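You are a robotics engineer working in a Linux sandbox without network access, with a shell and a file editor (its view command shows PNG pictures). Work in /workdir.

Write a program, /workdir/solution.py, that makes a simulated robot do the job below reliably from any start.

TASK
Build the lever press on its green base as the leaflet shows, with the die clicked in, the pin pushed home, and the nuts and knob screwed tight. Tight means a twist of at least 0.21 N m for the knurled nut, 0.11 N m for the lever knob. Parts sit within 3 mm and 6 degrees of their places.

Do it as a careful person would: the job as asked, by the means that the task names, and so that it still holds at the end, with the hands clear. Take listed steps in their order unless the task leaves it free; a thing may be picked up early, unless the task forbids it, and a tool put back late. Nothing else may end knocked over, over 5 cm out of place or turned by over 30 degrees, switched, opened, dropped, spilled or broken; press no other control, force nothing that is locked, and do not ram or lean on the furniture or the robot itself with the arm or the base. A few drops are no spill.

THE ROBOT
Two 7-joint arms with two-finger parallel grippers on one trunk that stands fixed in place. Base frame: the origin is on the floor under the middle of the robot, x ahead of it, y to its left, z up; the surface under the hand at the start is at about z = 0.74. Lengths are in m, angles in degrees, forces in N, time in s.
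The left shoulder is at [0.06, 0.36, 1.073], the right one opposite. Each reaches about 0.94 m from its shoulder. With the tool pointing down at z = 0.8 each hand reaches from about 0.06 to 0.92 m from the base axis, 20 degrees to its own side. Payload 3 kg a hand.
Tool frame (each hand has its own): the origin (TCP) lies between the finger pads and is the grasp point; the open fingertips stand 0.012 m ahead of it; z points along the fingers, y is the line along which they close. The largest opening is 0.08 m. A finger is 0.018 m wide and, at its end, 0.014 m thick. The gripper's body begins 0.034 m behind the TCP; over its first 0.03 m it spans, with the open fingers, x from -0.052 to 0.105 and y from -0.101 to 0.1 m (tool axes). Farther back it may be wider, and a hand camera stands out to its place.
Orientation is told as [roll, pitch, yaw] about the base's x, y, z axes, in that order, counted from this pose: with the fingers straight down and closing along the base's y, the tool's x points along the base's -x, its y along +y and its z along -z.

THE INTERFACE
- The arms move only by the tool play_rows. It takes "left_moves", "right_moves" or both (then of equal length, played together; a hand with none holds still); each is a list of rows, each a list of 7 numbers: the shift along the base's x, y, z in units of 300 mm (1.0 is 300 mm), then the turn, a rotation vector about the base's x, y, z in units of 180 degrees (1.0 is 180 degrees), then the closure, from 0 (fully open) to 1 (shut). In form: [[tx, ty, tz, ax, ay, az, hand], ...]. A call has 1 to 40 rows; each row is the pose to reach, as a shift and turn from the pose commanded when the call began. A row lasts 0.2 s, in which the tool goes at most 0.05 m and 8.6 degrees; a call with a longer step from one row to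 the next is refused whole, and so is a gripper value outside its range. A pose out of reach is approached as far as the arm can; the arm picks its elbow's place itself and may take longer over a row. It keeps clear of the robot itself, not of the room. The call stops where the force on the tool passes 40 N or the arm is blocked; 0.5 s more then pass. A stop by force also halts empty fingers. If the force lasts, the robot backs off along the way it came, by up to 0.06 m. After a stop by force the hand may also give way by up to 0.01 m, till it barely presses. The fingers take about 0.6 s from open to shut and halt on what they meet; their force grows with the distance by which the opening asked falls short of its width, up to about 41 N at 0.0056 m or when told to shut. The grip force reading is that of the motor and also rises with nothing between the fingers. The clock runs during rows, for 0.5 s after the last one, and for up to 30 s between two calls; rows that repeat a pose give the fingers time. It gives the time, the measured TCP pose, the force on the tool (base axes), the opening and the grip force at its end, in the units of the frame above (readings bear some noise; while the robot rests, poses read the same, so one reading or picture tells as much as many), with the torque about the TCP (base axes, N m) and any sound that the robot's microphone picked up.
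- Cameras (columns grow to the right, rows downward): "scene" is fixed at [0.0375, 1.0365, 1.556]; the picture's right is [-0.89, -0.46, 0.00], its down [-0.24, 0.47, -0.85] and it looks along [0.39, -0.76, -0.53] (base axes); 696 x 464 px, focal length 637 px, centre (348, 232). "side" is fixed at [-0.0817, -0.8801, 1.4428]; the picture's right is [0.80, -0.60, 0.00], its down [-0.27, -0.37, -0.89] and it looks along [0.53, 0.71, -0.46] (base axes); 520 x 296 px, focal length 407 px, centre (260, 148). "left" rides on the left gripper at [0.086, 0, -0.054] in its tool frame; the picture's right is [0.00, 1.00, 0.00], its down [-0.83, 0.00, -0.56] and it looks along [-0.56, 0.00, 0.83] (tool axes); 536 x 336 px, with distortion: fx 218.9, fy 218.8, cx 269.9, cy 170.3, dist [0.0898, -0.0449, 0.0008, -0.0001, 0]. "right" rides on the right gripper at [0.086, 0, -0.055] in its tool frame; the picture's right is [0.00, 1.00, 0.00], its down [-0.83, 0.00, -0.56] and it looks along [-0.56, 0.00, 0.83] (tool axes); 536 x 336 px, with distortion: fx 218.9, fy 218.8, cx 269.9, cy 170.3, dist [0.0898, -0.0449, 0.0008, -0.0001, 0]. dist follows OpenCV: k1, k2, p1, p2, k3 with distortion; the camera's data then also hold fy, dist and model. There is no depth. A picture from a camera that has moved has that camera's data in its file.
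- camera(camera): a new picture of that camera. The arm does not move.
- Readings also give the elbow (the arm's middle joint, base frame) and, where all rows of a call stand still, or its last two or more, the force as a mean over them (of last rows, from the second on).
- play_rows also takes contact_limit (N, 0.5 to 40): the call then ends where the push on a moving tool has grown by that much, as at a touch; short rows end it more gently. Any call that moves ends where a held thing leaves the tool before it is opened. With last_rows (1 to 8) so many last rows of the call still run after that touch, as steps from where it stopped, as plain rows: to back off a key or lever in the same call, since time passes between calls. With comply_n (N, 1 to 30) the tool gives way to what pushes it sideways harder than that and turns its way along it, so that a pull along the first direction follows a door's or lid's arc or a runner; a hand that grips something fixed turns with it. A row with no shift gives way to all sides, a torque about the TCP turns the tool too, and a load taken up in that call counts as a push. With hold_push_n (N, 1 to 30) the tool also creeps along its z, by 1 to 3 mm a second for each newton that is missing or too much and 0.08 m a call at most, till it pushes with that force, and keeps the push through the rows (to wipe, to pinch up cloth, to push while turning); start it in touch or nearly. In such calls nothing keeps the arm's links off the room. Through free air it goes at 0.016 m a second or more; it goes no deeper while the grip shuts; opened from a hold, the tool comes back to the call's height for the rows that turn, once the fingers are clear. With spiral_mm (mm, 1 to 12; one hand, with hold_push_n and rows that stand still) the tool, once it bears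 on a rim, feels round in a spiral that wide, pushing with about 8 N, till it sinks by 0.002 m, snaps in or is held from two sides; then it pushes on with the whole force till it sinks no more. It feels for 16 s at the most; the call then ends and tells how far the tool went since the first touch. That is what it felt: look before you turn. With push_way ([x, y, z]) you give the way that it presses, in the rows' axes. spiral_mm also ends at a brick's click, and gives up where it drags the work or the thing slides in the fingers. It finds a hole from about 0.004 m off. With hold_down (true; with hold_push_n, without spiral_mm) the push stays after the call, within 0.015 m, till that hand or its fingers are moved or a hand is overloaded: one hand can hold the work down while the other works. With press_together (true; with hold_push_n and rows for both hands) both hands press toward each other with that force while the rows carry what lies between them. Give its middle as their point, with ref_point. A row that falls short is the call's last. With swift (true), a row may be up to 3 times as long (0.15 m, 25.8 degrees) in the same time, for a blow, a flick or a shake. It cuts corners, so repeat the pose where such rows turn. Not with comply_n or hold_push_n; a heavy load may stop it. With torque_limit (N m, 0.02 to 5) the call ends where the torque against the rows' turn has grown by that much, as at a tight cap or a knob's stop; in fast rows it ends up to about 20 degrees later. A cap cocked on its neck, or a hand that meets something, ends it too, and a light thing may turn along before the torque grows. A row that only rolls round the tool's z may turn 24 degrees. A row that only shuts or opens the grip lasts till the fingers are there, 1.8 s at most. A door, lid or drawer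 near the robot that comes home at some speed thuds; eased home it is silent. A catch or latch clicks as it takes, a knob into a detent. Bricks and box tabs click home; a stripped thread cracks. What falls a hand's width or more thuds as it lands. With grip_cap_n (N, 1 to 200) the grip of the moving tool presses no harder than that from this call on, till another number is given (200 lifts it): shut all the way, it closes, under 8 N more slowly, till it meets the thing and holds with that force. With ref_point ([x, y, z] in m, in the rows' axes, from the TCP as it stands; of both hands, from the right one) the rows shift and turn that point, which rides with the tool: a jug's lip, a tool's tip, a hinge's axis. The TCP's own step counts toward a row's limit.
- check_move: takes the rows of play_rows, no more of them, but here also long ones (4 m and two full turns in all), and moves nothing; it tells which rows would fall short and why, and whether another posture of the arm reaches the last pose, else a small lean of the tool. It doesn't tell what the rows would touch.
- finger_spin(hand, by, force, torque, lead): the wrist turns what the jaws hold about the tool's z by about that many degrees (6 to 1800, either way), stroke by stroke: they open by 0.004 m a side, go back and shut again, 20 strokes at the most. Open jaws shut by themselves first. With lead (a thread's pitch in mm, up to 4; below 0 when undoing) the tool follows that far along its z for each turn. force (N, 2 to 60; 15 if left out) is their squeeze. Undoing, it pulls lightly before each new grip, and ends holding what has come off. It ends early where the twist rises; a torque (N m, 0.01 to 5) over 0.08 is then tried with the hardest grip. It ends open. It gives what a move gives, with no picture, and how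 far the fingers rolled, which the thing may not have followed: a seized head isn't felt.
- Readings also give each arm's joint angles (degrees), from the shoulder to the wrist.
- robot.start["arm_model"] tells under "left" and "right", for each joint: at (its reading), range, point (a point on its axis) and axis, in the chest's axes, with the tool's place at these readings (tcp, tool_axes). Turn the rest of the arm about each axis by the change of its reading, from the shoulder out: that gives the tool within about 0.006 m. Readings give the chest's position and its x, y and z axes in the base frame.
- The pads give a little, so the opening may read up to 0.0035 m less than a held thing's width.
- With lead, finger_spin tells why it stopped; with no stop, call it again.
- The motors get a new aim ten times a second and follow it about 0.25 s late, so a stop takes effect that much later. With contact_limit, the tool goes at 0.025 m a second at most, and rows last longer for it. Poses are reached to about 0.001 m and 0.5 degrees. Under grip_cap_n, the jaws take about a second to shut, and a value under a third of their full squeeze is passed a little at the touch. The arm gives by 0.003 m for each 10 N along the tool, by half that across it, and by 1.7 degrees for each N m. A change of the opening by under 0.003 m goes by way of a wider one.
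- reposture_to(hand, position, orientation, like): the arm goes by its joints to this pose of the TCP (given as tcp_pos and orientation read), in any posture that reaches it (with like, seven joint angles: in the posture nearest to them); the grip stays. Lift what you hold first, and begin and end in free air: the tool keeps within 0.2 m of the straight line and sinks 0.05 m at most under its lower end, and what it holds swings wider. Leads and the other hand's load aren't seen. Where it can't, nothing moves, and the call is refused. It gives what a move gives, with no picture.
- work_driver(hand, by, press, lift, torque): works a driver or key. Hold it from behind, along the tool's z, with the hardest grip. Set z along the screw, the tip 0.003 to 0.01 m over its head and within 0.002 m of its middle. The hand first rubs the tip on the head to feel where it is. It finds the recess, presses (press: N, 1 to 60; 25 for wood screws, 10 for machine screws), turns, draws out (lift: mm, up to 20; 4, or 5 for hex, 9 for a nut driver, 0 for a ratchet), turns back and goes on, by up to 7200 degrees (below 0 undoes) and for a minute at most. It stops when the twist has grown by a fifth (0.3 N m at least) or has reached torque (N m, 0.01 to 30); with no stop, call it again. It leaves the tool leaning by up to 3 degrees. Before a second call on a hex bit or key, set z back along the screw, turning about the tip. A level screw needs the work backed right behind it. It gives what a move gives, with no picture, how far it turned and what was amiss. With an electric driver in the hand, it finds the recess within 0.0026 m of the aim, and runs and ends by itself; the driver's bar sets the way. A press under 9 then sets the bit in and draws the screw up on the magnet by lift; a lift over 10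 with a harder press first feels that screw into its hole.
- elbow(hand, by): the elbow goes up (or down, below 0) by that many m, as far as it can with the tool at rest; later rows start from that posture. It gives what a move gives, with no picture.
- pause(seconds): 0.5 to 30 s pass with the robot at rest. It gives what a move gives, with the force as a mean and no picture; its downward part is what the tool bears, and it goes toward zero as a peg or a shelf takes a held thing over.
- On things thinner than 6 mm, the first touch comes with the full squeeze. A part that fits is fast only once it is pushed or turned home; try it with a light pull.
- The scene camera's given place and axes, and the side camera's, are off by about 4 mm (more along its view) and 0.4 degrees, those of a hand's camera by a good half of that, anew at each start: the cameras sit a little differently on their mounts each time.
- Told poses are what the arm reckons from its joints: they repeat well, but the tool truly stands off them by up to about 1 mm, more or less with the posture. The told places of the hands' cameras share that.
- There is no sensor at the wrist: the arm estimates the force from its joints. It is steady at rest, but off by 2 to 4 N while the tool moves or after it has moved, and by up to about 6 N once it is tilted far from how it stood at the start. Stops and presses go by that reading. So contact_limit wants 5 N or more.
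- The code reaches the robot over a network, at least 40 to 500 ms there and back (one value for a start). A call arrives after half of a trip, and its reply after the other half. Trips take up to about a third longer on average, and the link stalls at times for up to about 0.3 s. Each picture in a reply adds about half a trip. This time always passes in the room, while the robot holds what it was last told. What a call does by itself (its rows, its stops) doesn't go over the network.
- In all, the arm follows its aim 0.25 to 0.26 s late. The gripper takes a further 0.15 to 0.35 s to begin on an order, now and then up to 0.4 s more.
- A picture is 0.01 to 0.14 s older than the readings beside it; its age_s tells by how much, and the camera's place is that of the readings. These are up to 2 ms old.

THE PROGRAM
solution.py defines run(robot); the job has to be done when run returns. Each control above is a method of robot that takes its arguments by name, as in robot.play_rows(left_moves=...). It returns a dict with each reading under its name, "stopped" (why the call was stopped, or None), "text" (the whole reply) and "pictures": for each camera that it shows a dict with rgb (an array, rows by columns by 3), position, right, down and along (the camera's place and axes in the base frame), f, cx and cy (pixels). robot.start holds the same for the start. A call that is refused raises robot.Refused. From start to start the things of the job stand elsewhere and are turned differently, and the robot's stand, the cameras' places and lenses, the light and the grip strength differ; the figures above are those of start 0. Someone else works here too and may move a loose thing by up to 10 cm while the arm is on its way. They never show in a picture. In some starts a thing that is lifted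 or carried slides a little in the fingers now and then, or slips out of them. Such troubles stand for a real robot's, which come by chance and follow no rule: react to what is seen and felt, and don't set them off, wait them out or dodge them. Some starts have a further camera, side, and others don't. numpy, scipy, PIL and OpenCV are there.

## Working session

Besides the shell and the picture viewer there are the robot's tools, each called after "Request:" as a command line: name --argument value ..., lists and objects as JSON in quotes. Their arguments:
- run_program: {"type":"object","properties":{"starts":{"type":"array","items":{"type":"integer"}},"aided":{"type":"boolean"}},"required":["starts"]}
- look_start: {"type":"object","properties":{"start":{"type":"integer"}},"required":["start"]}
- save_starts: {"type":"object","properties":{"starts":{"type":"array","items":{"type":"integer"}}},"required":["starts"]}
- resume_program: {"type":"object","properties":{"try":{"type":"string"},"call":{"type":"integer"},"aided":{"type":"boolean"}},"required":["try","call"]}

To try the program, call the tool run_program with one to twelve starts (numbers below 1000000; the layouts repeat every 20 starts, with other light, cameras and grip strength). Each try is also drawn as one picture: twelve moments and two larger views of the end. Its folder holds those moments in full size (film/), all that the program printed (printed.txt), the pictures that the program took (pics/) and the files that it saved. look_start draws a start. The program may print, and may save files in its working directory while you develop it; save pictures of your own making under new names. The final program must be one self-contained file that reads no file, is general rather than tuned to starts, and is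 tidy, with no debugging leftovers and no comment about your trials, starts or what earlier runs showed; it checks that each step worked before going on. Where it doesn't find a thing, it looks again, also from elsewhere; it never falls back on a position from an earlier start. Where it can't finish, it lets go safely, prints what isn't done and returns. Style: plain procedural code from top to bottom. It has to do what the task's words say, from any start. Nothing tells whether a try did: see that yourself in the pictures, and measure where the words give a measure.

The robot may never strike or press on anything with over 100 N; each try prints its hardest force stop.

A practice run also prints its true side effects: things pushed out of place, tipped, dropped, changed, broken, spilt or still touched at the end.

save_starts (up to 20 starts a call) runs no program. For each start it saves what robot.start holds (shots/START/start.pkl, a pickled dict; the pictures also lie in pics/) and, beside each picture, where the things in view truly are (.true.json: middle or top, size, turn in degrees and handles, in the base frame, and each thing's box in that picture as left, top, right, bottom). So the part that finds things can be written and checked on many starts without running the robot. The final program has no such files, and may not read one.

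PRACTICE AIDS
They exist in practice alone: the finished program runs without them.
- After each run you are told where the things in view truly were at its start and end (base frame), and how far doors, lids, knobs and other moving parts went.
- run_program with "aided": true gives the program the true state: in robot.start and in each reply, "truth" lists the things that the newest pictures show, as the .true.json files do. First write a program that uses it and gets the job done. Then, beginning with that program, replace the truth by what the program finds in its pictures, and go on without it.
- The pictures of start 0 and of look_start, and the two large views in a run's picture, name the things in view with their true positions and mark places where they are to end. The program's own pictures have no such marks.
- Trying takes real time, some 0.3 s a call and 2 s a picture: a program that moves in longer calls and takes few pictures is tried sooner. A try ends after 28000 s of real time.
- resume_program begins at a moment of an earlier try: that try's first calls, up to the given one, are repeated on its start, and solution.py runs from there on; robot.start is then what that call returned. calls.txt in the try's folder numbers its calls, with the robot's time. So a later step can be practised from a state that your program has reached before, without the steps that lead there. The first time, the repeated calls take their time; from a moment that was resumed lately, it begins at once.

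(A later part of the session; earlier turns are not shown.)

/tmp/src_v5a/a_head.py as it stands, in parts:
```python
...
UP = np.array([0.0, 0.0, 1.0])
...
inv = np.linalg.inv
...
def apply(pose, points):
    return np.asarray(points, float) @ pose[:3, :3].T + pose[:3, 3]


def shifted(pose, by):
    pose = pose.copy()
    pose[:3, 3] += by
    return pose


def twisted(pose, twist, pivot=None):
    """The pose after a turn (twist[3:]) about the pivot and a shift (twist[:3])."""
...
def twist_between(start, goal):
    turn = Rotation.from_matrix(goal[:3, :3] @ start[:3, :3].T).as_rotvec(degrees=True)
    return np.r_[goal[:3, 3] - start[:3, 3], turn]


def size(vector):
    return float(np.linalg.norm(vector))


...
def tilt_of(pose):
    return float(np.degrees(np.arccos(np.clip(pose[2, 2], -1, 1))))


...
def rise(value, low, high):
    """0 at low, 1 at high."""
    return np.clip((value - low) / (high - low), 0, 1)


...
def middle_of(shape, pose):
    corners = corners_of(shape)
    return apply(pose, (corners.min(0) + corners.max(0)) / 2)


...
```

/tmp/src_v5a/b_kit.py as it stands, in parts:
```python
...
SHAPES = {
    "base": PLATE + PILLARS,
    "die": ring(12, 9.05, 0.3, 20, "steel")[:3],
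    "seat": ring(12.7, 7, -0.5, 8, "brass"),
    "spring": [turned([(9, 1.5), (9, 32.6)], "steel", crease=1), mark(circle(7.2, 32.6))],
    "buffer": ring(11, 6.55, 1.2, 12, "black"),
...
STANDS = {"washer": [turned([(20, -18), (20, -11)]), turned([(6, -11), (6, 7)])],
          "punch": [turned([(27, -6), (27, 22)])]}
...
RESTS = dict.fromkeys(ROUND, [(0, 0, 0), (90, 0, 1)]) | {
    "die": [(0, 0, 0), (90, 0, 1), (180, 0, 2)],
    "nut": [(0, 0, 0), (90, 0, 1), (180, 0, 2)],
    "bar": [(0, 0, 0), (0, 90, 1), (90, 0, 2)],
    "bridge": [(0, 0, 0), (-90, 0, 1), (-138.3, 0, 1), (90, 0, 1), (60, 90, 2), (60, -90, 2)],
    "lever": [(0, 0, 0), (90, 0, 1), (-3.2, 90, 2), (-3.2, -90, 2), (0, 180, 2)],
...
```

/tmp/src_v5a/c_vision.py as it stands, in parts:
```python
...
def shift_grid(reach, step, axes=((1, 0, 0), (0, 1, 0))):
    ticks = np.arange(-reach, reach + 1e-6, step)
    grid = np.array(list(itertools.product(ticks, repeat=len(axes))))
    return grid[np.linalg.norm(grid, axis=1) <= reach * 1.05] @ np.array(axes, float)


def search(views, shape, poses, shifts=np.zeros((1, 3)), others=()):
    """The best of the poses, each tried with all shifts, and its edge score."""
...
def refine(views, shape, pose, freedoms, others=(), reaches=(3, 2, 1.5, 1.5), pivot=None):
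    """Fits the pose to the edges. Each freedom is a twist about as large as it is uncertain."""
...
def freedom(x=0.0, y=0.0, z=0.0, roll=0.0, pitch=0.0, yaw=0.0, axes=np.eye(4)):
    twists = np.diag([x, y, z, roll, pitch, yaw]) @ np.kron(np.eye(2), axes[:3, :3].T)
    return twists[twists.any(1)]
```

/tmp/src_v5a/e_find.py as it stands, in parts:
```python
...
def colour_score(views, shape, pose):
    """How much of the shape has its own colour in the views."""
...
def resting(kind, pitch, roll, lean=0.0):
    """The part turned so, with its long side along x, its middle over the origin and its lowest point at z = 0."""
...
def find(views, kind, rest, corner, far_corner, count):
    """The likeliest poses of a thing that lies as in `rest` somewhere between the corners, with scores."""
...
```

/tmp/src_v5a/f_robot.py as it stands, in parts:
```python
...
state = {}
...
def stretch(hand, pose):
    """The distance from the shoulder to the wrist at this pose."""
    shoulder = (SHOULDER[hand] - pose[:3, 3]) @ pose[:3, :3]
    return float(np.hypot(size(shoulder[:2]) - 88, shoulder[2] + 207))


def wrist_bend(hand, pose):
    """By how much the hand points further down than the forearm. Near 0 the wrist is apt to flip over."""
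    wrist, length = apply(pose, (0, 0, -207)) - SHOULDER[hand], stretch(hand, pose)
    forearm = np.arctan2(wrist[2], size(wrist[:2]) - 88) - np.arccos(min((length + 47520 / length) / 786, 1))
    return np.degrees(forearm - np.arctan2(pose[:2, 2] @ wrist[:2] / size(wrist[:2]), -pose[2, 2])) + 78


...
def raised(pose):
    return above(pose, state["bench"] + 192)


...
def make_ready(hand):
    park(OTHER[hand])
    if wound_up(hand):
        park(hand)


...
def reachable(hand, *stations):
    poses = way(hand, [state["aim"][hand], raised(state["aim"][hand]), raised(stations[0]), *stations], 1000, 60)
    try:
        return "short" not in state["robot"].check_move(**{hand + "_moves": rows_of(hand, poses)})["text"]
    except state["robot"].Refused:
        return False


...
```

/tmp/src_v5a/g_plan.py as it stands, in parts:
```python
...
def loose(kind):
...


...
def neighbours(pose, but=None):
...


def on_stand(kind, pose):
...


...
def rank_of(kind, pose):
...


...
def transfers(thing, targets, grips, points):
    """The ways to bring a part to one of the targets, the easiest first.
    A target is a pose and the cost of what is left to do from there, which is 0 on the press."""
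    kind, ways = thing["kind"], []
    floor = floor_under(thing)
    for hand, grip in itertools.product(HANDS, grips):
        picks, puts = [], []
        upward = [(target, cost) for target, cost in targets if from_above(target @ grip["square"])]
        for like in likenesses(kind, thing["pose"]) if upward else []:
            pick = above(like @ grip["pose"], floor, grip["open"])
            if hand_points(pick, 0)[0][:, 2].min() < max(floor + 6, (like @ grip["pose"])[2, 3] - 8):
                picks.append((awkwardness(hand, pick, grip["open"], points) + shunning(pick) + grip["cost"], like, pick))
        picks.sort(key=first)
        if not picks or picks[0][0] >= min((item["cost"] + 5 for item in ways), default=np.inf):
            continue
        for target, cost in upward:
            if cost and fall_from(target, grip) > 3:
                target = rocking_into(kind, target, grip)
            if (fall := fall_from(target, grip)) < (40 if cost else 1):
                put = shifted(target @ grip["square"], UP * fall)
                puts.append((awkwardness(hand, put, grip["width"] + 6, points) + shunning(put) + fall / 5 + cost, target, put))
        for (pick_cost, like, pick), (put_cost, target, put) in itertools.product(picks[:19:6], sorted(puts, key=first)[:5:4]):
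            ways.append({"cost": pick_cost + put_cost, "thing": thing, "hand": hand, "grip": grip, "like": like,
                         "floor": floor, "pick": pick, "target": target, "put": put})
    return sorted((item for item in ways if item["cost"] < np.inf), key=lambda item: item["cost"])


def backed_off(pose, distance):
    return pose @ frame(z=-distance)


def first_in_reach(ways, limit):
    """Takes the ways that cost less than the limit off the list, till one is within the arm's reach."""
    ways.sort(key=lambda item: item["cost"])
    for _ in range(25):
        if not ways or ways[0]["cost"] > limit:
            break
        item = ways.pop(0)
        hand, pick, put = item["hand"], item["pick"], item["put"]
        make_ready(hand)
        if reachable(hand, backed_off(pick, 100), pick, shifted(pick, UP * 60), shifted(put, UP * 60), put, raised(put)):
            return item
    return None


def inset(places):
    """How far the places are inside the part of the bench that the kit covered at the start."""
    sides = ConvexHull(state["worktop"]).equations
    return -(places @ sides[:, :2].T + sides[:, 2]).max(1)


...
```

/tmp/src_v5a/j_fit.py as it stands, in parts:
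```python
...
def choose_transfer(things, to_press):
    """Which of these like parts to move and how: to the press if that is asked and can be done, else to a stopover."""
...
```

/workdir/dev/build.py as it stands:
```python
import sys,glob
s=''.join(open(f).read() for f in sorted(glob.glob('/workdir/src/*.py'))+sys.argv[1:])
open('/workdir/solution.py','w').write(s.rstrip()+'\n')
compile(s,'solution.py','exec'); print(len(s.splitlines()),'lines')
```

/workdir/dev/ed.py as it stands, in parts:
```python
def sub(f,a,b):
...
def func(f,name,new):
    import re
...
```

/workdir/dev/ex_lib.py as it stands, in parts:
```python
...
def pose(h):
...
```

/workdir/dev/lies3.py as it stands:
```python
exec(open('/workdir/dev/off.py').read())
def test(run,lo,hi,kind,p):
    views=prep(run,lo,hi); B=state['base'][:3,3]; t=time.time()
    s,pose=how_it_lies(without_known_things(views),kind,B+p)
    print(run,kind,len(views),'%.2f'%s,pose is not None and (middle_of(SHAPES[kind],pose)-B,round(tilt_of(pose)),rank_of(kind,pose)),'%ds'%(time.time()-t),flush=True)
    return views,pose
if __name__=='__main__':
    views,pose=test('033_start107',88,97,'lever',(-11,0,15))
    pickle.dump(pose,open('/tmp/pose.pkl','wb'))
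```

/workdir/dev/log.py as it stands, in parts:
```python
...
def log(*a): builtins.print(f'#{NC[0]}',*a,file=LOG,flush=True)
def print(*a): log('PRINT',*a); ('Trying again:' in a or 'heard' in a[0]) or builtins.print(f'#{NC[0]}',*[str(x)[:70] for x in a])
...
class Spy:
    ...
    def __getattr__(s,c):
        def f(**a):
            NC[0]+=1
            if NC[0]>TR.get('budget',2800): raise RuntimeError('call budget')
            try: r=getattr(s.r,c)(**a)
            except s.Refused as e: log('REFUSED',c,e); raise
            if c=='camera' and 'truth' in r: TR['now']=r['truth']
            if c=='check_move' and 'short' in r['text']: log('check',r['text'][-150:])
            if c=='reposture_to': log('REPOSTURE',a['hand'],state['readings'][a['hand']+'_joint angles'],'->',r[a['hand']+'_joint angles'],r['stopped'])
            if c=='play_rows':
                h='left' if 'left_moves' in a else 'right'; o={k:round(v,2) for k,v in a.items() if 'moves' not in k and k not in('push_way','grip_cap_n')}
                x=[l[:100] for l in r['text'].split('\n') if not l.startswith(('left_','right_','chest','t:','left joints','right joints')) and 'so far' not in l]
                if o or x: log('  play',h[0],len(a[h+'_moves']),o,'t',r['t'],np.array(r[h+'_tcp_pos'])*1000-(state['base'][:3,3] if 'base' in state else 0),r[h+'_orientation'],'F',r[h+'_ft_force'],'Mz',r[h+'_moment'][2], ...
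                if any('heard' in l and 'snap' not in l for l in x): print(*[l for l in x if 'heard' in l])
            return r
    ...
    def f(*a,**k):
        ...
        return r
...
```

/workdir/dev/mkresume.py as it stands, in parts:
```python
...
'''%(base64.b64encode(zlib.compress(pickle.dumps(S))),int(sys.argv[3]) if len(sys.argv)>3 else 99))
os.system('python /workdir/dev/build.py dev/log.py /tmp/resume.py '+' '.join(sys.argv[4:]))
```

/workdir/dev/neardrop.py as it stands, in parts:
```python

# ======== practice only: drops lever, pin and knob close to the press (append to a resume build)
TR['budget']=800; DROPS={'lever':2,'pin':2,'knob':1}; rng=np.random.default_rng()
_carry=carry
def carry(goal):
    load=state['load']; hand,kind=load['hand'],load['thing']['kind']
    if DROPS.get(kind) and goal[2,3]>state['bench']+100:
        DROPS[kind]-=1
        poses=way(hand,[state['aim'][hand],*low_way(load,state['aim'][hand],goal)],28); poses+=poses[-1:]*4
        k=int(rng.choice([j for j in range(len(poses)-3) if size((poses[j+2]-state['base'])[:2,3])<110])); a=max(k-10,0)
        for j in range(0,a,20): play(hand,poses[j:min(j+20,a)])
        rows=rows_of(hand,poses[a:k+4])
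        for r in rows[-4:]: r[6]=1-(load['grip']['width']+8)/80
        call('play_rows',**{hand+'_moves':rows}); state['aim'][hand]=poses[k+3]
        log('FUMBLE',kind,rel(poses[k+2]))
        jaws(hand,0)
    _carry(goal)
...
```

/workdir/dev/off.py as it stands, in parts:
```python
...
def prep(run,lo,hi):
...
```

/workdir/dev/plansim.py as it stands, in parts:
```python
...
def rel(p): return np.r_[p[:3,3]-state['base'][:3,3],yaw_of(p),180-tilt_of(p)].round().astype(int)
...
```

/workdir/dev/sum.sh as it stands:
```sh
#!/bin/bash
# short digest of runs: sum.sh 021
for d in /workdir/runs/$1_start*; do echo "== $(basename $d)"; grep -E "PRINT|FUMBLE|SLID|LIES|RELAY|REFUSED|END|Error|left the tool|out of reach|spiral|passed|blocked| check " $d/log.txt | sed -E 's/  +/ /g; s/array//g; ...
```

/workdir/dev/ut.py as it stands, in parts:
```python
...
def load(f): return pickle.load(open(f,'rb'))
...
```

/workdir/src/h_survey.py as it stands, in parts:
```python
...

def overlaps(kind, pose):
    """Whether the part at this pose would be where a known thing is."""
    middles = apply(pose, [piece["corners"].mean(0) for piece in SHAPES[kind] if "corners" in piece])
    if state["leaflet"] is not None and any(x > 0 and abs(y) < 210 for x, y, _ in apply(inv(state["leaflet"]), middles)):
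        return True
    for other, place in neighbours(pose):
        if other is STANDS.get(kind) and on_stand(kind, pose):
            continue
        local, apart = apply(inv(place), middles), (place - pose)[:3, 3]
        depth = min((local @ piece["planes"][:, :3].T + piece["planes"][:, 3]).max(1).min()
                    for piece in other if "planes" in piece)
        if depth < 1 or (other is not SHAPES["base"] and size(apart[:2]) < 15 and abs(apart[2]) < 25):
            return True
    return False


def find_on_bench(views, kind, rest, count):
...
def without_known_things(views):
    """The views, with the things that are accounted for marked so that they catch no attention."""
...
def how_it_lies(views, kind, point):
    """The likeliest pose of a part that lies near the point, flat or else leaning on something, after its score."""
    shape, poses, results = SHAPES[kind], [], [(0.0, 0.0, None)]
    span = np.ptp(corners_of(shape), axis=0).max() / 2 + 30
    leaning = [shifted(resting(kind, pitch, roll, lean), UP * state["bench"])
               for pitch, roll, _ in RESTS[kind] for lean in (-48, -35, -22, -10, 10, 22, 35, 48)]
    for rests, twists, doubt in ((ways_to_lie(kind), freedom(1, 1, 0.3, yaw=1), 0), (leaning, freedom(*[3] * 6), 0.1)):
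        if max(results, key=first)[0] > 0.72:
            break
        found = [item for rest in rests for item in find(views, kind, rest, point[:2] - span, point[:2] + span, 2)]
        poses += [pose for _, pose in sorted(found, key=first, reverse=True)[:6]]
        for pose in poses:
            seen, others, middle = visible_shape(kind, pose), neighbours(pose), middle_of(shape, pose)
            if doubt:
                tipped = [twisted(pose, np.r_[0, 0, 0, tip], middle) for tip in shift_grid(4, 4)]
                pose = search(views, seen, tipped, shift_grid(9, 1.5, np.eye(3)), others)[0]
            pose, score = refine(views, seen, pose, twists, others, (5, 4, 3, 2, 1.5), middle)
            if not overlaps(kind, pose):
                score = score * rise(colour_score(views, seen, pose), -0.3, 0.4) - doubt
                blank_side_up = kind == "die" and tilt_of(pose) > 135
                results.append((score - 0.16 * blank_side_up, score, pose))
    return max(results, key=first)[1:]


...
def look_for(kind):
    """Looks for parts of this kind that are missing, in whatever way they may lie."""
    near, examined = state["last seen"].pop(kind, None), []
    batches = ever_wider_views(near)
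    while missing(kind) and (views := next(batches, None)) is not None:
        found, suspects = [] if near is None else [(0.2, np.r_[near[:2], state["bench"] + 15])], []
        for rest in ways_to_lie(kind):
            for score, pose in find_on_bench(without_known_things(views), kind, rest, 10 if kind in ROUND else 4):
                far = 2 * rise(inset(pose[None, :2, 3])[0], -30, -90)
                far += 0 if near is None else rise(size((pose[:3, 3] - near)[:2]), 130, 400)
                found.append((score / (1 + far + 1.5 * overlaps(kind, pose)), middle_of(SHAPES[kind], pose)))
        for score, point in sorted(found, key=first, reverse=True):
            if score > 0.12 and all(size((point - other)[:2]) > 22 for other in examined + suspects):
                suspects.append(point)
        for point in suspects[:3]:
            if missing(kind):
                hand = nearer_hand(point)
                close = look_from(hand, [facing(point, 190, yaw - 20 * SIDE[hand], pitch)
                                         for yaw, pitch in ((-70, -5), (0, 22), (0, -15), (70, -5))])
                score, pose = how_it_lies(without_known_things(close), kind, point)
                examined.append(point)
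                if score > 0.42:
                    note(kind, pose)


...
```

```bash
cd /workdir && cat > /tmp/t.py <<'E'
exec(open('/workdir/dev/off.py').read())
views=without_known_things(prep('033_start107',88,97)); B=state['base'][:3,3]; kind='lever'; shape=SHAPES[kind]; point=B+(-11,0,15)
true=pickle.load(open('/tmp/pose.pkl','rb')); state['stands']=[]
found=[(*item,pitch,roll,lean) for pitch,roll,_ in RESTS[kind] for lean in (-48,-35,-22,-10,10,22,35,48) for item in find(views,kind,shifted(resting(kind,pitch,roll,lean),UP*state['bench']),point[:2]-111,point[:2]+111,2)]
for s,pose,*r in sorted(found,key=first,reverse=True)[:12]:
    middle=middle_of(shape,pose); o=neighbours(pose); out=[]
    for g in (shift_grid(4,4),shift_grid(8,8,np.eye(3))):
        p=search(views,shape,[twisted(pose,np.r_[0,0,0,tip],middle) for tip in g],shift_grid(9,1.5,np.eye(3)),o)[0]
        p,s2=refine(views,shape,p,freedom(*[3]*6),o,(5,4,3,2,1.5),middle)
        p,s3=refine(views,shape,p,freedom(*[3]*6),o,(5,4,3,2,1.5),middle); out+=[s2,s3]
    print('%.2f'%s,r,(middle-B).round(),overlaps(kind,pose),np.array(out))
E
python /tmp/t.py
```

```text
0.23 [-3.2, -90, -48] [-56.  31.  67.] False [0.69 0.7  0.42 0.7 ]
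0.20 [0, 0, -48] [-57.  32.  67.] False [0.48 0.48 0.48 0.48]
0.19 [-3.2, -90, 10] [32. -1. 23.] False [0.39 0.37 0.39 0.4 ]
0.19 [-3.2, 90, -48] [-58.  27.  67.] False [0.51 0.53 0.5  0.53]
0.19 [-3.2, -90, -10] [33. -1. 24.] True [0.53 0.51 0.41 0.43]
0.18 [-3.2, 90, -10] [40.  8. 24.] False [0.33 0.33 0.35 0.34]
0.17 [-3.2, 90, 35] [-52.  26.  54.] True [0.19 0.19 0.19 0.19]
0.17 [0, 180, -10] [38.  6. 22.] True [0.42 0.43 0.36 0.35]
0.17 [-3.2, -90, 35] [-55.  21.  54.] True [0.21 0.22 0.21 0.22]
0.16 [0, 180, 22] [30.  2. 39.] True [0.43 0.42 0.39 0.39]
0.16 [0, 0, 10] [ 37. -24.  24.] False [0.25 0.25 0.27 0.28]
0.16 [0, 0, -10] [41.  6. 24.] False [0.38 0.37 0.38 0.37]
```

```bash
cd /workdir && python - <<'E'
s=open('dev/log.py').read().replace("if NC[0]>TR.get('budget',2800):","if NC[0]>TR.get('budget',2800) or time.time()>TR.get('until',9e99):"); open('dev/log.py','w').write(s)
s=open('dev/neardrop.py').read().replace("TR['budget']=800;","TR['budget']=600; TR['until']=time.time()+1500;").replace("'lever':2,'pin':2","'lever':1,'pin':2"); open('dev/neardrop.py','w').write(s)
E
python dev/mkresume.py 029_start107 1061 99 dev/neardrop.py
```

```text
1884 lines
```

Request:
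resume_program --try "029_start107" --call 1061 --aided true

```text
start 107: the program ran to its end; ended at 2738 s after 345 calls; force stops 0; side effects: none; picture: runs/034_start107/film.png
truly, at the start (base frame, m): spring seat middle [0.57, -0.034, 0.744], turned 3.0 degrees; return spring middle [0.293, 0.254, 0.757], turned 18.0 degrees; rubber buffer middle [0.377, -0.165, 0.746], turned -93.0 degrees; thick washer middle [0.396, -0.227, 0.76], turned -91.0 degrees; spring seat middle [0.625, 0.083, 0.744], turned 54.0 degrees; return spring middle [0.33, 0.126, 0.757], turned -66.0 degrees; rubber buffer middle [0.53, 0.208, 0.746], turned 81.0 degrees; thick washer middle [0.396, -0.277, 0.76], turned -91.0 degrees; slide bar middle [0.501, 0.099, 0.747], turned 124.0 degrees; punch middle [0.391, -0.004, 0.78], turned -104.0 degrees; press bridge middle [0.578, -0.26, 0.765], turned 15.0 degrees; press lever middle [0.343, -0.397, 0.75], turned 80.0 degrees; pivot pin middle [0.334, -0.026, 0.747], turned -114.0 degrees; nest die middle [0.387, 0.159, 0.75], turned -137.0 degrees; knurled nut middle [0.547, -0.365, 0.748], turned 3.0 degrees; knurled nut middle [0.453, -0.241, 0.748], turned 108.0 degrees
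truly, at the end (base frame, m): spring seat middle [0.495, -0.108, 0.758], turned 54.0 degrees; return spring middle [0.494, -0.108, 0.779], turned 5.0 degrees; rubber buffer middle [0.495, -0.108, 0.816], turned -57.0 degrees; thick washer middle [0.494, -0.012, 0.839], turned -79.0 degrees; spring seat middle [0.495, -0.012, 0.758], turned 21.0 degrees; return spring middle [0.494, -0.012, 0.779], turned -73.0 degrees; rubber buffer middle [0.495, -0.012, 0.816], turned 62.0 degrees; thick washer middle [0.494, -0.108, 0.839], turned -103.0 degrees; slide bar middle [0.495, -0.06, 0.803], turned 90.0 degrees; punch middle [0.495, -0.061, 0.82], turned -109.0 degrees; press bridge middle [0.509, -0.06, 0.848], turned -90.0 degrees; press lever middle [0.379, 0.014, 0.751], turned 51.0 degrees; pivot pin middle [0.474, 0.101, 0.747], turned -60.0 degrees; nest die middle [0.495, -0.06, 0.758], turned -84.0 degrees; knurled nut middle [0.495, -0.012, 0.85], turned 2.0 degrees; knurled nut middle [0.495, -0.108, 0.85], turned 10.0 degrees
ws_of(hand, poses)})["text"]
                          ~~~~~~~~~~~~~~~~~~~~~~~~~^^^^^^^^^^^^^^^^^^^^^^^^^^^^^^^^^^^^^^^^^^^
  File "solution.py", line 1800, in f
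    if NC[0]>TR.get('budget',2800) or time.time()>TR.get('until',9e99): raise RuntimeError('call budget')
                                                                        ^^^^^^^^^^^^^^^^^^^^^^^^^^^^^^^^^
RuntimeError: call budget
```

```bash
cd /workdir; dev/sum.sh 034 210 | grep -v " check " | head -24; python - <<'E'
import pickle,cv2,numpy as np,glob
F=sorted(glob.glob('/workdir/runs/034_start107/v0*.pkl'))
F=[f for f in F if 33<=int(f[-8:-4])<=60]
ims=[cv2.imdecode(pickle.load(open(f,'rb'))['png'],1)[...,::-1] for f in F[:6]]
cv2.imwrite('/tmp/a.png',np.hstack([ims[0],ims[3],ims[4]]))
E
```

```text
== 034_start107
#1 PLAN pin left RELAY cost 15.7 pick [-169.1 17.6 13.5 -113.8 180. ] put [-10.4 144.1 13.5 -60. 180. ] 
#31 FUMBLE lever [ 0.9 -0. 158.8 179.9 180. ]
#32 PRINT Trying again: the lever slipped out of the fingers
#72 LIES lever 4 views at [-11. 0.1 15. ] score 0.26 (([37.9, 4.5, 24.7]), ([29.4, 90. ]), 2) [[50.0, -42.0, 70.0, 166.0, 82]] 101 s
#84 LIES lever 4 views at [ 200.7 -133.7 9.7] score 0.00 False [[50.0, -42.0, 70.0, 166.0, 82]] 94 s
#96 LIES lever 4 views at [ 204.7 -109.7 24.6] score 0.00 False [[50.0, -42.0, 70.0, 166.0, 82]] 90 s
#131 LIES lever 4 views at [-265.8 -77.4 24.6] score 0.27 (([-279.6, -170.7, 78.1]), ([-175.2, 93.5]), 3) [[50.0, -42.0, 70.0, 166.0, 82]] 60 s
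#147 LIES lever 4 views at [-265.7 -47.7 24.6] score 0.25 (([-280.3, -144.6, 81.5]), ([-171.7, 91.3]), 3) [[50.0, -42.0, 70.0, 166.0, 82]] 73 s
#160 LIES lever 4 views at [179.9 93.2 23.8] score 0.00 False [[50.0, -42.0, 70.0, 166.0, 82]] 90 s
#193 LIES lever 4 views at [190. -26.7 23.8] score 0.00 False [[50.0, -42.0, 70.0, 166.0, 82]] 101 s
#209 LIES lever 4 views at [-266.7 58.3 24.6] score 0.25 (([-272.8, 131.9, 27.1]), ([-92.4, 107.9]), 3) [[50.0, -42.0, 70.0, 166.0, 82]] 81 s
#222 LIES lever 4 views at [88.1 30.7 95. ] score 0.57 (([ 47.6, -43. , 68.5]), ([-104.7, 82.4]), 3) [[50.0, -42.0, 70.0, 166.0, 82]] 94 s
#225 PLAN lever right RELAY cost 58.9 pick [ 42.9 -36.5 75.1 -21.9 144.9] put [-166.8 186.2 27.6 90. 176.8] 
#267 LIES lever 4 views at [-163.8 195.9 10.6] score 0.78 (([-164. , 196. , 10.8]), ([-179.7, 90. ]), 2) [[-164.0, 196.0, 12.0, 90.0, 90]] 21 s
#301 PRINT shove True [-174.2 196. 10.8 -179.7 90. ]
#301 PRINT Trying again: the lever had to be slid to where it can be gripped
#331 LIES lever 4 views at [-138.7 50.7 9.8] score 0.37 (([-128.9, 59.1, 8.4]), ([150.1, 90.5]), 2) [[-115.0, 74.0, 12.0, 51.0, 90]] 77 s
#344 LIES lever 4 views at [-123. 76.2 23.7] score 0.39 (([-115.8, 73.7, 10.9]), ([-83.3, 86.9]), 2) [[-115.0, 74.0, 12.0, 51.0, 90]] 107 s
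 if NC[0]>TR.get('budget',2800) or time.time()>TR.get('until',9e99): raise RuntimeError('call budget')
RuntimeError: call budget
#345 END cpu 1158 t 2736.8
```

View /tmp/a.png

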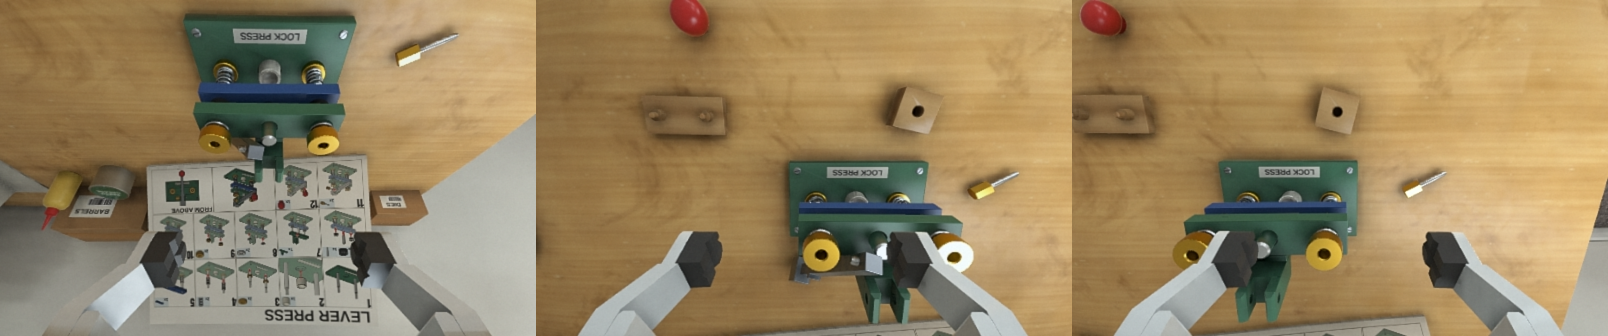

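```bash
cd /workdir; awk -F'[# ]' '$2>266 && $2<302' runs/034_start107/log.txt | cut -c1-170 | sed -E 's/^#[0-9]+ //' | sed -E 's/[0-9.]+/N/g' | sort | uniq -c | sort -rn | head -8; dev/sum.sh 027 190 | grep -v " check " | grep -E "RELAY|PRINT|score 0.[6-9]" | head; cat dev/liesim.py dev/plansim.py
```

```text
      9 check N, N, N, N (row N: joint N at its end (N is at the shoulder); short by N m and N degrees; another posture of the arm reaches the last pose)
      7 check  m and N degrees; no clear posture reaches the last pose from here; it does with the tool turned by [-N, -N, -N] degrees about the base axes)
      5 check  N, N, N, N (row N: joint N at its end (N is at the shoulder); short by N m and N degrees; another posture of the arm reaches the last pose)
      2 check N, N, N (row N: joint N, N at its end (N is at the shoulder); short by N m and N degrees; another posture of the arm reaches the last pose)
      2 check , N, N, N, N, N (row N: the arm would meet the robot's body; short by N m and N degrees; another posture of the arm reaches the last pose)
      1 PRINT shove True [-N  N    N -N   N ]
      1 PRINT Trying again: the lever had to be slid to where it can be gripped
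      1 LIES lever N views at [-N  N   N] score N (array([-N ,  N ,   N]), array([-N,   N ]), N) [[-N, N, N, N, N]] N s
#7 PRINT Trying again: the lever had to be pushed to where it can be gripped
#35 LIES lever 4 views at [ 19.2 -110. 10.2] score 0.71 (([ 19.5, -108.8, 11.1]), ([13.3, 0. ]), 0) [[19.0, -110.0, 11.0, -77.0, 0]] 61 s
#43 PRINT Trying again: the lever had to be pushed to where it can be gripped
#70 LIES lever 4 views at [ 20.3 -108.7 10.2] score 0.71 (([ 19.6, -108.7, 10.9]), ([13.4, 0. ]), 0) [[19.0, -110.0, 11.0, -77.0, 0]] 64 s
#78 PRINT Trying again: the lever had to be pushed to where it can be gripped
#106 LIES lever 4 views at [ 19.2 -110.1 10.2] score 0.71 (([ 19.4, -108.7, 11.1]), ([13.3, 0. ]), 0) [[19.0, -110.0, 11.0, -77.0, 0]] 67 s
#114 PRINT Trying again: the lever had to be pushed to where it can be gripped
#142 LIES lever 4 views at [ 19. -110.2 10.2] score 0.72 (([ 19.6, -108.5, 11.1]), ([13.4, 0. ]), 0) [[19.0, -110.0, 11.0, -77.0, 0]] 65 s
#150 PRINT Trying again: the lever had to be pushed to where it can be gripped
#179 LIES lever 4 views at [ 18.8 -110.1 10.2] score 0.72 (([ 19.4, -108.8, 11.1]), ([13.4, 0. ]), 0) [[19.0, -110.0, 11.0, -77.0, 0]] 61 s
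src=open('/workdir/dev/plansim.py').read().split("if __name__")[0]; exec(src)
rng=np.random.default_rng(int(sys.argv[1]))
for kind in sys.argv[2:]:
  for pitch,roll,rank in RESTS[kind][1:]:
    n=int(rng.integers(20)); setup(n)
    idx=[s.kind for s in STEPS].index(kind)
    for s in STEPS[:idx]:
        if loose(s.kind): forget(loose(s.kind)[0])
        note(s.kind,short_of_place(s,0),True)
    for t in loose(kind): forget(t)
    tree=KDTree(obstacles()[:,:2])
    while 1:
        pose=frame(*(state['base'][:2,3]+rng.uniform(-1,1,2)*(130,200)-(50,0)),state['bench'],rng.uniform(0,360))@resting(kind,pitch,roll)
        if tree.query(points_of(SHAPES[kind],pose)[:,:2])[0].min()>2: break
    note(kind,pose); out=[]
    for k in range(6):
        t=time.time(); p=choose_transfer(loose(kind),True)
        if not p: out.append('FAIL'); break
        fall=fall_from(p['target'],p['grip'])
        out.append('%s%.0f lean%d>%d fall%d r%d %ds'%(p['hand'][0],p['cost'],lean_of(p['pick'])+.5,lean_of(p['put'])+.5,fall,rank_of(kind,p['target']),time.time()-t))
        forget(p['thing'])
        if p['final']: out.append('OK'); break
        state['shunned'].append(p['pick']); T=p['target']
        if rank_of(kind,T)==3:
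            ax=p['put'][:3,1]; T=next(q for q in (twisted(T,np.r_[0,0,0,ax*l]) for l in (18,-18,12,-12)) if any(max(like[2,:3]@frame(pitch=a,roll=b)[2,:3] for like in likenesses(kind,q)[:4])>.9995 for a,b,_ in RESTS[kind]))
            T=shifted(T,UP*(state['bench']-apply(T,corners_of(SHAPES[kind]))[:,2].min()))
        note(kind,T)
    print(n,kind,(pitch,roll),rel(pose)[:2],' | '.join(out),flush=True)
exec(open('/workdir/dev/off.py').read())
import json
BASES={0:(645,90),3:(645,90),6:(645,90),18:(645,90),1:(595,40),2:(495,90),10:(495,90),4:(695,90),12:(695,90),19:(695,90),5:(645,-10),15:(645,-10),7:(495,-60),8:(645,140),9:(695,-10),11:(695,140),13:(595,140),16:(595,140),14:(495,-10),17:(495,40)}
reachable=lambda *a: True
make_ready=lambda h: None
CAL=pickle.load(open('dev/cal.pkl','rb'))
def setup(n):
    B=frame(*BASES[n],740); state.update({'last seen':{}},base=B,bench=740.,things=[],stands=[],shunned=[],load=None); note('base',B,True)
    old=[f for f in glob.glob('runs/0*_start*/s*_die.pkl') if int(f.split('start')[1].split('/')[0])%20==n]
    if old:
        S=pickle.load(open(old[0],'rb')); state['leaflet']=S['leaflet']; state.update(base=S['base'],bench=S['bench'],things=[])
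        for t in S['things']: note(t['kind'],t['pose'],t['fitted'])
    else:
        T={(t['name'],tuple(t['centre'])):t for f in glob.glob(f'shots/{n}/pics/*.true.json') for d in [json.load(open(f))] for t in (d if isinstance(d,list) else d['things'])}
        for t in T.values():
            k=t['name'].split()[-1]
            if k in GRIPS: note(k,truepose(t))
        r=[k for k in CAL if k[0].endswith(f'start{n}')]
        if r: state['leaflet']=find_leaflet([mkview(f,{k[1]:CAL[k][0] for k in r}) for f in glob.glob(r[0][0]+'/sur_*')+glob.glob(r[0][0]+'/base_*')],B)
        else: state['leaflet']=frame(max(np.vstack([points_of(*i) for i in scenery()])[:,0].max()+12,B[0,3]+109),B[1,3],740)
    state["worktop"] = np.vstack([apply(pose, corners_of(shape))[:, :2] for shape, pose in scenery()])
def rel(p): return np.r_[p[:3,3]-state['base'][:3,3],yaw_of(p),180-tilt_of(p)].round().astype(int)
def simulate(step,verbose=False):
    out=[]
    for k in range(5):
        t=time.time()
        try: p=next_transfer(step)
        except Mishap as m: out.append('FAIL %s'%(state['last seen'][step.kind]-state['base'][:3,3]).round()); break
        th=p['thing']; lean=round(180-tilt_of(p['pick']))
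        out.append('%s%s%.0f%s'%(p['hand'][0],'' if p['final'] else '>'+th['kind'],p['cost'],'/%d'%lean if lean else '')+(' %s %s %ds'%(rel(p['pick']),rel(p['put']),time.time()-t) if verbose or p['cost']>(21 if th['kind']=='pin' else 13) else ''))
        forget(th)
        if p['final']: break
        note(th['kind'],p['target'])
    note(step.kind,short_of_place(step,0),True)
    return step.kind+':'+','.join(out)
if __name__=='__main__':
  for n in map(int,sys.argv[1:]):
    setup(n); t=time.time()
    print(n,*[simulate(s) for s in STEPS if loose(s.kind)],'%ds'%(time.time()-t),flush=True)
```

```bash
cd /workdir && awk -F'[# ]' '$2>266 && $2<302' runs/034_start107/log.txt | grep check | sed -E 's/\(1 is at the shoulder\)//; s/; (another|no clear).*//; s/.*\(row/row/' | awk 'NR%3==1' | cut -c1-120; cat > /tmp/t.py <<'E'
src=open('/workdir/dev/plansim.py').read().split("if __name__")[0]; exec(src)
S=pickle.load(open('/workdir/runs/034_start107/s0267_plan.pkl','rb')); state.update(S)
state['stands']=[(STANDS['punch' if len(a)==1 else 'washer'],b) for a,b in state['stands']]
W=[]
def first_in_reach(ways,limit): W[:]=sorted(ways,key=lambda w:w['cost'])
t=time.time(); choose_transfer(loose('lever'),True); print(len(W),time.time()-t)
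for k,w in enumerate(W):
    if k<25 and k%4==0 or k%(len(W)//8)==0: print(k,w['hand'],'%.1f'%w['cost'],rel(w['pick']),w['pick'][:3,2].round(1),rel(w['put']),w['put'][:3,2].round(1),'r',rank_of('lever',w['target']),[round(stretch(w['hand'],w[p])) for p in('pick','put')],[round(wrist_bend(w['hand'],w[p])) for p in('pick','put')])
st=pickle.load(open('/workdir/shots/0/start.pkl','rb'))
print(st['arm_model']['left'])
E
python /tmp/t.py
```

```text
row 9: joint 7 at its end ; short by 0.017 m and 88.0 degrees
#271 check  m and 0.0 degrees
row 9: joint 7 at its end ; short by 0.01 m and 86.0 degrees
row 9: joint 7 at its end ; short by 0.017 m and 88.0 degrees
#280 check  m and 0.0 degrees
row 9: joint 7 at its end ; short by 0.014 m and 89.0 degrees
row 9: joint 7 at its end ; short by 0.01 m and 86.0 degrees
row 10: joint 2, 7 at its end ; short by 0.018 m and 87.0 degrees
row 9: the arm would meet the robot's body; short by 0.014 m and 90.0 degrees
224 17.607335805892944
0 left 28.7 [-167  186   16  -90   33] [-0.   0.5 -0.8] [-174  -53   91  150   60] [-0.8  0.4 -0.5] r 1 [375, 652] [33, 100]
4 left 30.1 [-167  186   16  -90   33] [-0.   0.5 -0.8] [-173  -54   91  120   60] [-0.4  0.8 -0.5] r 1 [375, 680] [33, 108]
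8 left 32.6 [-167  186   19  -86   34] [-0.1  0.5 -0.8] [-174  -53   91  150   60] [-0.8  0.4 -0.5] r 1 [388, 652] [37, 100]
12 left 33.4 [-167  186   16  -90   27] [-0.   0.5 -0.9] [-126  -35   91   30   66] [ 0.8  0.5 -0.4] r 1 [356, 503] [27, 50]
16 left 34.1 [-167  186   19  -93   34] [ 0.1  0.5 -0.8] [-173  -54   91  120   60] [-0.4  0.8 -0.5] r 1 [361, 680] [29, 108]
20 left 36.6 [-167  186   18  -86   34] [-0.1  0.5 -0.8] [-174  -53   91  150   60] [-0.8  0.4 -0.5] r 1 [388, 652] [37, 100]
24 left 38.1 [-167  186   18  -86   34] [-0.1  0.5 -0.8] [-173  -54   91  120   60] [-0.4  0.8 -0.5] r 1 [388, 680] [37, 108]
28 right 42.6 [-167  186   14   90    3] [-0.   0.1 -1. ] [-167  186   28   90    9] [ 0.  -0.2 -1. ] r 3 [472, 504] [18, 34]
56 left 46.1 [-167  186   15  -90    9] [-0.   0.2 -1. ] [-130  253   25    0   21] [-0.4  0.  -0.9] r 3 [309, 343] [9, 26]
84 left 47.8 [-167  186   16  -90   21] [-0.   0.4 -0.9] [-171  189   25 -120   33] [ 0.3  0.5 -0.8] r 3 [339, 323] [21, 17]
112 right 49.7 [-167  186   15   90   15] [-0.   0.3 -1. ] [-167  186   28   90    3] [ 0.   0.1 -1. ] r 3 [444, 469] [4, 19]
140 right 51.0 [-167  186   19   88   22] [-0.1 -0.4 -0.9] [-167  186   28   90   33] [ 0.  -0.5 -0.8] r 3 [555, 586] [51, 63]
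168 right 52.5 [-167  186   19   93   22] [-0.1  0.4 -0.9] [-133  248   28  150    9] [-0.1  0.1 -1. ] r 3 [441, 547] [2, 31]
196 right 54.8 [-167  186   19   88   22] [ 0.1  0.4 -0.9] [-133  248   28  150    9] [-0.1  0.1 -1. ] r 3 [426, 547] [-8, 31]
{'at': [4.45, -22.83, 5.67, 145.43, 2.6, 57.3, 8.21], 'range': [[-164.0, 164.0], [-99.0, 99.0], [-164.0, 164.0], [6.0, 174.0], [-164.0, 164.0], [-33.0, 179.0], [-209.0, 119.0]], 'point': [[0.06, 0.36, 0.0], [0.06, 0.36, 0.0], [-0.0622, 0.3695, 0.2912], [0.0126, 0.3555, 0.3231], [0.3759, 0.2989, 0.1851], [0.3759, 0.2989, 0.1851], [0.463, 0.2862, 0.0782]], 'axis': [[0.0, 0.0, -1.0], [0.0776, 0.997, 0.0], [0.3868, -0.0301, -0.9217], [0.1681, 0.985, 0.0383], [-0.833, 0.1211, 0.5399], [0.1439, 0.9896, 0.0001], [-0.0004, 0.0, 1.0]], 'slides': [False, False, False, False, False, False, False], 'tcp': [0.4631, 0.2862, -0.0218], 'tool_axes': [[-1.0, 0.0011, -0.0004], [0.0011, 1.0, 0.0], [0.0004, 0.0, -1.0]]}
```

```bash
cd /workdir && python - <<'E'
exec(open('dev/ed.py').read())
func('h_survey.py','overlaps','''
def overlaps(kind, pose):
    """1 if the part at this pose would be where a known thing is, and less for a stand, which is easily pushed aside."""
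    middles, doubt = apply(pose, [piece["corners"].mean(0) for piece in SHAPES[kind] if "corners" in piece]), 0.0
    if state["leaflet"] is not None:
        doubt = float(any(x > -3 and abs(y) < 210 for x, y, _ in apply(inv(state["leaflet"]), middles)))
    for other, place in neighbours(pose):
        if other is STANDS.get(kind) and on_stand(kind, pose):
            continue
        local, apart = apply(inv(place), middles), (place - pose)[:3, 3]
        depth = min((local @ piece["planes"][:, :3].T + piece["planes"][:, 3]).max(1).min()
                    for piece in other if "planes" in piece)
        if depth < 1 or (other is not SHAPES["base"] and size(apart[:2]) < 15 and abs(apart[2]) < 25):
            doubt = max(doubt, 0.15 if any(other is stand for stand in STANDS.values()) else 1.0)
    return doubt
''')
sub('h_survey.py','''            if not overlaps(kind, pose):
                score = score * rise(colour_score(views, seen, pose), -0.3, 0.4) - doubt
                blank_side_up = kind == "die" and tilt_of(pose) > 135
                results.append((score - 0.16 * blank_side_up, score, pose))
''','''            score = score * rise(colour_score(views, seen, pose), -0.3, 0.4) - doubt - overlaps(kind, pose)
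            blank_side_up = kind == "die" and tilt_of(pose) > 135
            results.append((score - 0.16 * blank_side_up, score, pose))
''')
sub('h_survey.py','far = 2 * rise(inset(pose[None, :2, 3])[0], -30, -90)','far = 3 * rise(inset(pose[None, :2, 3])[0], -30, -90)')
sub('h_survey.py','1.5 * overlaps(kind, pose)','3 * overlaps(kind, pose)')
func('g_plan.py','first_in_reach','''
def first_in_reach(ways, limit):
    """Takes the ways that cost less than the limit off the list, till one is within the arm's reach."""
    for _ in range(30):
        ways.sort(key=lambda item: item["cost"])
        if not ways or ways[0]["cost"] > limit:
            break
        item = ways.pop(0)
        hand, pick, put = item["hand"], item["pick"], item["put"]
        stations = backed_off(pick, 100), pick, shifted(pick, UP * 60), shifted(put, UP * 60), put, raised(put)
        make_ready(hand)
        if reachable(hand, *stations):
            return item
        end = "put" if reachable(hand, *stations[:3]) else "pick"
        for other in ways:
            if other["hand"] == hand:
                other["cost"] += 8 * rise(size(twist_between(item[end], other[end])), 25, 5)
    return None
''')
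sub('g_plan.py','sorted(puts, key=first)[:5:4]','sorted(puts, key=first)[:25:4]')
E
cat > /tmp/t.py <<'E'
exec(open('/workdir/dev/lies3.py').read().split("if __name__")[0])
if sys.argv[1]=='a': test('033_start107',88,97,'lever',(-11,0,15)); test('034_start107',320,331,'lever',(-138.7,50.7,9.8))
else: test('034_start107',62,72,'lever',(-11,0,15)); test('029_start103',350,361,'bridge',(-24,-124,25)); test('029_start111',187,198,'spring',(-116,149,17))
E
(python /tmp/t.py a & python /tmp/t.py b; wait); grep -c "  check\| check " runs/029_*/log.txt | tr '\n' ' '
```

```text
034_start107 lever 4 0.26 (array([37.96,  4.43, 24.67]), 90, 2) 110s
033_start107 lever 4 0.44 (array([-54.69,  30.4 ,  65.67]), 105, 3) 112s
029_start103 bridge 4 0.80 (array([ -23.86, -124.22,   24.83]), 0, 0) 33s
029_start111 spring 4 0.67 (array([-115.8 ,  149.17,   17.06]), 0, 0) 9s
034_start107 lever 4 0.56 (array([-115.78,   75.22,    9.64]), 90, 2) 79s
runs/029_start101/log.txt:0 runs/029_start103/log.txt:0 runs/029_start106/log.txt:1 runs/029_start107/log.txt:0 runs/029_start109/log.txt:1 runs/029_start110/log.txt:40 runs/029_start111/log.txt:11 runs/029_start114/log.txt:1 
```

```bash
cd /workdir; for r in 110 111; do grep -E " check |PLAN" runs/029_start$r/log.txt | sed -E 's/^#[0-9]+ //; s/\(1 is at the shoulder\)//; s/; short.*//; s/.*\(row [0-9]+//; s/gripcost.*//; s/  +/ /g; s/[0-9.]+ degrees//' | uniq -c | grep -v "^ *1 PLAN" -A1 | cut -c1-170 | head -14; done; sed -i "s/'lever':1,'pin':2/'lever':1,'pin':1/; s/range(len(poses)-3) if size((poses\[j+2\]-state\['base'\])\[:2,3\])<110/range(len(poses)-3) if 45<size((poses[j+2]-state['base'])[:2,3])<120/" dev/neardrop.py; grep -c "45<size" dev/neardrop.py; python dev/mkresume.py 029_start107 1061 99 dev/neardrop.py
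```

```text
     38 : the arm would meet the other arm
      2 : joint 7 at its end 
      1 PLAN spring right final cost 8.4 pick [-210.4 272.6 26. 74. 168. ] put [ -0. -48. 79. 62. 168.] 
     10 : joint 2, 7 at its end 
      1 PLAN spring left final cost 11.2 pick [-115.8 149.2 26. -34. 174. ] put [ 0.1 -48. 79. -57.8 174. ] 
--
      1 : joint 7 at its end 
      1 PLAN lever left final cost 6.2 pick [-125.7 -332.4 13.5 -5.8 180. ] put [ 1. 0. 128.5 -179.8 180. ] 
1
1888 lines
```

Request:
resume_program --try "029_start107" --call 1061 --aided true

```text
start 107: the program ran to its end; ended at 2291 s after 307 calls; force stops 0; side effects: press knob is still touched; picture: runs/035_start107/film.png
truly, at the start (base frame, m): spring seat middle [0.57, -0.034, 0.744], turned 3.0 degrees; return spring middle [0.293, 0.254, 0.757], turned 18.0 degrees; rubber buffer middle [0.377, -0.165, 0.746], turned -93.0 degrees; thick washer middle [0.396, -0.227, 0.76], turned -91.0 degrees; spring seat middle [0.625, 0.083, 0.744], turned 54.0 degrees; return spring middle [0.33, 0.126, 0.757], turned -66.0 degrees; rubber buffer middle [0.53, 0.208, 0.746], turned 81.0 degrees; thick washer middle [0.396, -0.277, 0.76], turned -91.0 degrees; slide bar middle [0.501, 0.099, 0.747], turned 124.0 degrees; punch middle [0.391, -0.004, 0.78], turned -104.0 degrees; press bridge middle [0.578, -0.26, 0.765], turned 15.0 degrees; press lever middle [0.343, -0.397, 0.75], turned 80.0 degrees; pivot pin middle [0.334, -0.026, 0.747], turned -114.0 degrees; nest die middle [0.387, 0.159, 0.75], turned -137.0 degrees; knurled nut middle [0.547, -0.365, 0.748], turned 3.0 degrees; knurled nut middle [0.453, -0.241, 0.748], turned 108.0 degrees
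truly, at the end (base frame, m): spring seat middle [0.495, -0.108, 0.758], turned 54.0 degrees; return spring middle [0.494, -0.108, 0.779], turned 5.0 degrees; rubber buffer middle [0.495, -0.108, 0.816], turned -57.0 degrees; thick washer middle [0.494, -0.012, 0.839], turned -79.0 degrees; spring seat middle [0.495, -0.012, 0.758], turned 21.0 degrees; return spring middle [0.494, -0.012, 0.779], turned -73.0 degrees; rubber buffer middle [0.495, -0.012, 0.816], turned 62.0 degrees; thick washer middle [0.494, -0.108, 0.839], turned -103.0 degrees; slide bar middle [0.495, -0.06, 0.803], turned 90.0 degrees; punch middle [0.495, -0.061, 0.82], turned -109.0 degrees; press bridge middle [0.509, -0.06, 0.848], turned -90.0 degrees; press lever middle [0.483, -0.06, 0.864], turned -89.0 degrees; pivot pin middle [0.528, -0.068, 0.861], turned 167.0 degrees; nest die middle [0.495, -0.06, 0.758], turned -84.0 degrees; knurled nut middle [0.495, -0.012, 0.85], turned 2.0 degrees; knurled nut middle [0.495, -0.108, 0.85], turned 10.0 degrees
^^^^^^^^^^^^^^
  File "solution.py", line 1684, in drive_home
    screw_tight(hand, step.kind, shifted(target, -UP * step.release))
    ~~~~~~~~~~~^^^^^^^^^^^^^^^^^^^^^^^^^^^^^^^^^^^^^^^^^^^^^^^^^^^^^^
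  File "solution.py", line 1887, in screw_tight
    def screw_tight(*a): raise RuntimeError('practice over')
                         ^^^^^^^^^^^^^^^^^^^^^^^^^^^^^^^^^^^
RuntimeError: practice over
```

```bash
cd /workdir; dev/sum.sh 035 190 | grep -v " check " | head -24; grep -B1 -A3 "other arm" runs/029_start110/log.txt | sed -n '1,2p' | cut -c1-200;  grep -E "PLAN (seat|spring)" runs/029_start110/log.txt | sed -E 's/  +/ /g' | cut -c1-200
```

```text
== 035_start107
#1 PLAN pin left RELAY cost 15.7 pick [-169.1 17.6 13.5 -113.8 180. ] put [-10.4 144.1 13.5 -60. 180. ] 
#30 FUMBLE lever [ 22.1 -70.4 143.6 161. 180. ]
#31 PRINT Trying again: the lever slipped out of the fingers
#70 LIES lever 4 views at [ 25.4 -120.6 10.2] score 0.74 (([ 26.2, -121.2, 10.1]), ([-9.1, 0. ]), 0) [[27.0, -121.0, 11.0, -99.0, 0]] 20 s
#71 PLAN lever right RELAY cost 7.6 pick [ 70.8 -128.3 13.5 -9.1 180. ] put [ 79.5 -249.5 13.5 30. 180. ] 
#117 PRINT heard: thud
#117 FUMBLE pin [ -0.1 97.9 143.5 -66.2 177.3]
#118 PRINT Trying again: the pin slipped out of the fingers
#154 LIES pin 4 views at [-11.4 136.3 7. ] score 0.73 (([-11.4, 136.2, 7.6]), ([24.2, 0. ]), 0) [[-11.0, 136.0, 8.0, -70.0, 90]] 2 s
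#155 PLAN pin left RELAY cost 19.9 pick [ -3.9 119.5 14.4 -65.8 174. ] put [ 1.6 -167.9 14.4 -60. 174. ] 
#200 PRINT Trying again: the knob is not where it was seen
#236 LIES knob 4 views at [-223.7 -114.4 18. ] score 0.92 (([-223.5, -115.8, 17.7]), ([-0., 0.]), 0) [] 1 s
#250 PRINT heard: thud
#250 FUMBLE knob [-108.4 -42.6 169.9 -66.3 179.9]
#251 PRINT Trying again: the knob slipped out of the fingers
#288 LIES knob 4 views at [-122. -60.7 18. ] score 0.90 (([-120.9, -61.6, 17.9]), ([0., 0.]), 0) [[-120.0, -62.0, 18.0, 115.0, 0]] 1 s
 def screw_tight(*a): raise RuntimeError('practice over')
RuntimeError: practice over
#306 END cpu 76 t 2291.3
#169 REPOSTURE left [56.9, -30.6, -72.4, 125.9, -31.6, 67.7, -19.5] -> [-21.7, -7.8, -1.6, 127.9, -0.3, 59.6, -43.1] None
#170 check  would fall short: row 3 (row 3: the arm would meet the other arm; short by 0.068 m and 0.0 degrees; another posture of the arm reaches the last pose)
#103 PLAN seat left final cost 2.6 pick [ 76.4 78.3 13.5 -4. 180. ] put [ 0. 48. 79. -46. 180.] gripcost 0.0 1.5 s [ 34. -14. -55. 127. -13. 61. -34.]
#124 PLAN seat right final cost 5.5 pick [ 74.6 -43.7 13.5 176. 180. ] put [ -0. -48. 79. 56. 180.] gripcost 0.0 1.3 s [-21. -8. -2. 128. -0. 60. -43.]
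#148 PLAN spring left final cost 4.2 pick [ 46.2 134.3 26. -64. 180. ] put [ 0. 48. 79. -58. 180.] gripcost 0.0 1.4 s [ 39. -16. -59. 127. -15. 62. -32.]
#210 PLAN spring right final cost 8.4 pick [-210.4 272.6 26. 74. 168. ] put [ -0. -48. 79. 62. 168.] gripcost 0.0 5.6 s [-22. -8. -2. 128. -0. 60. -43.]
```

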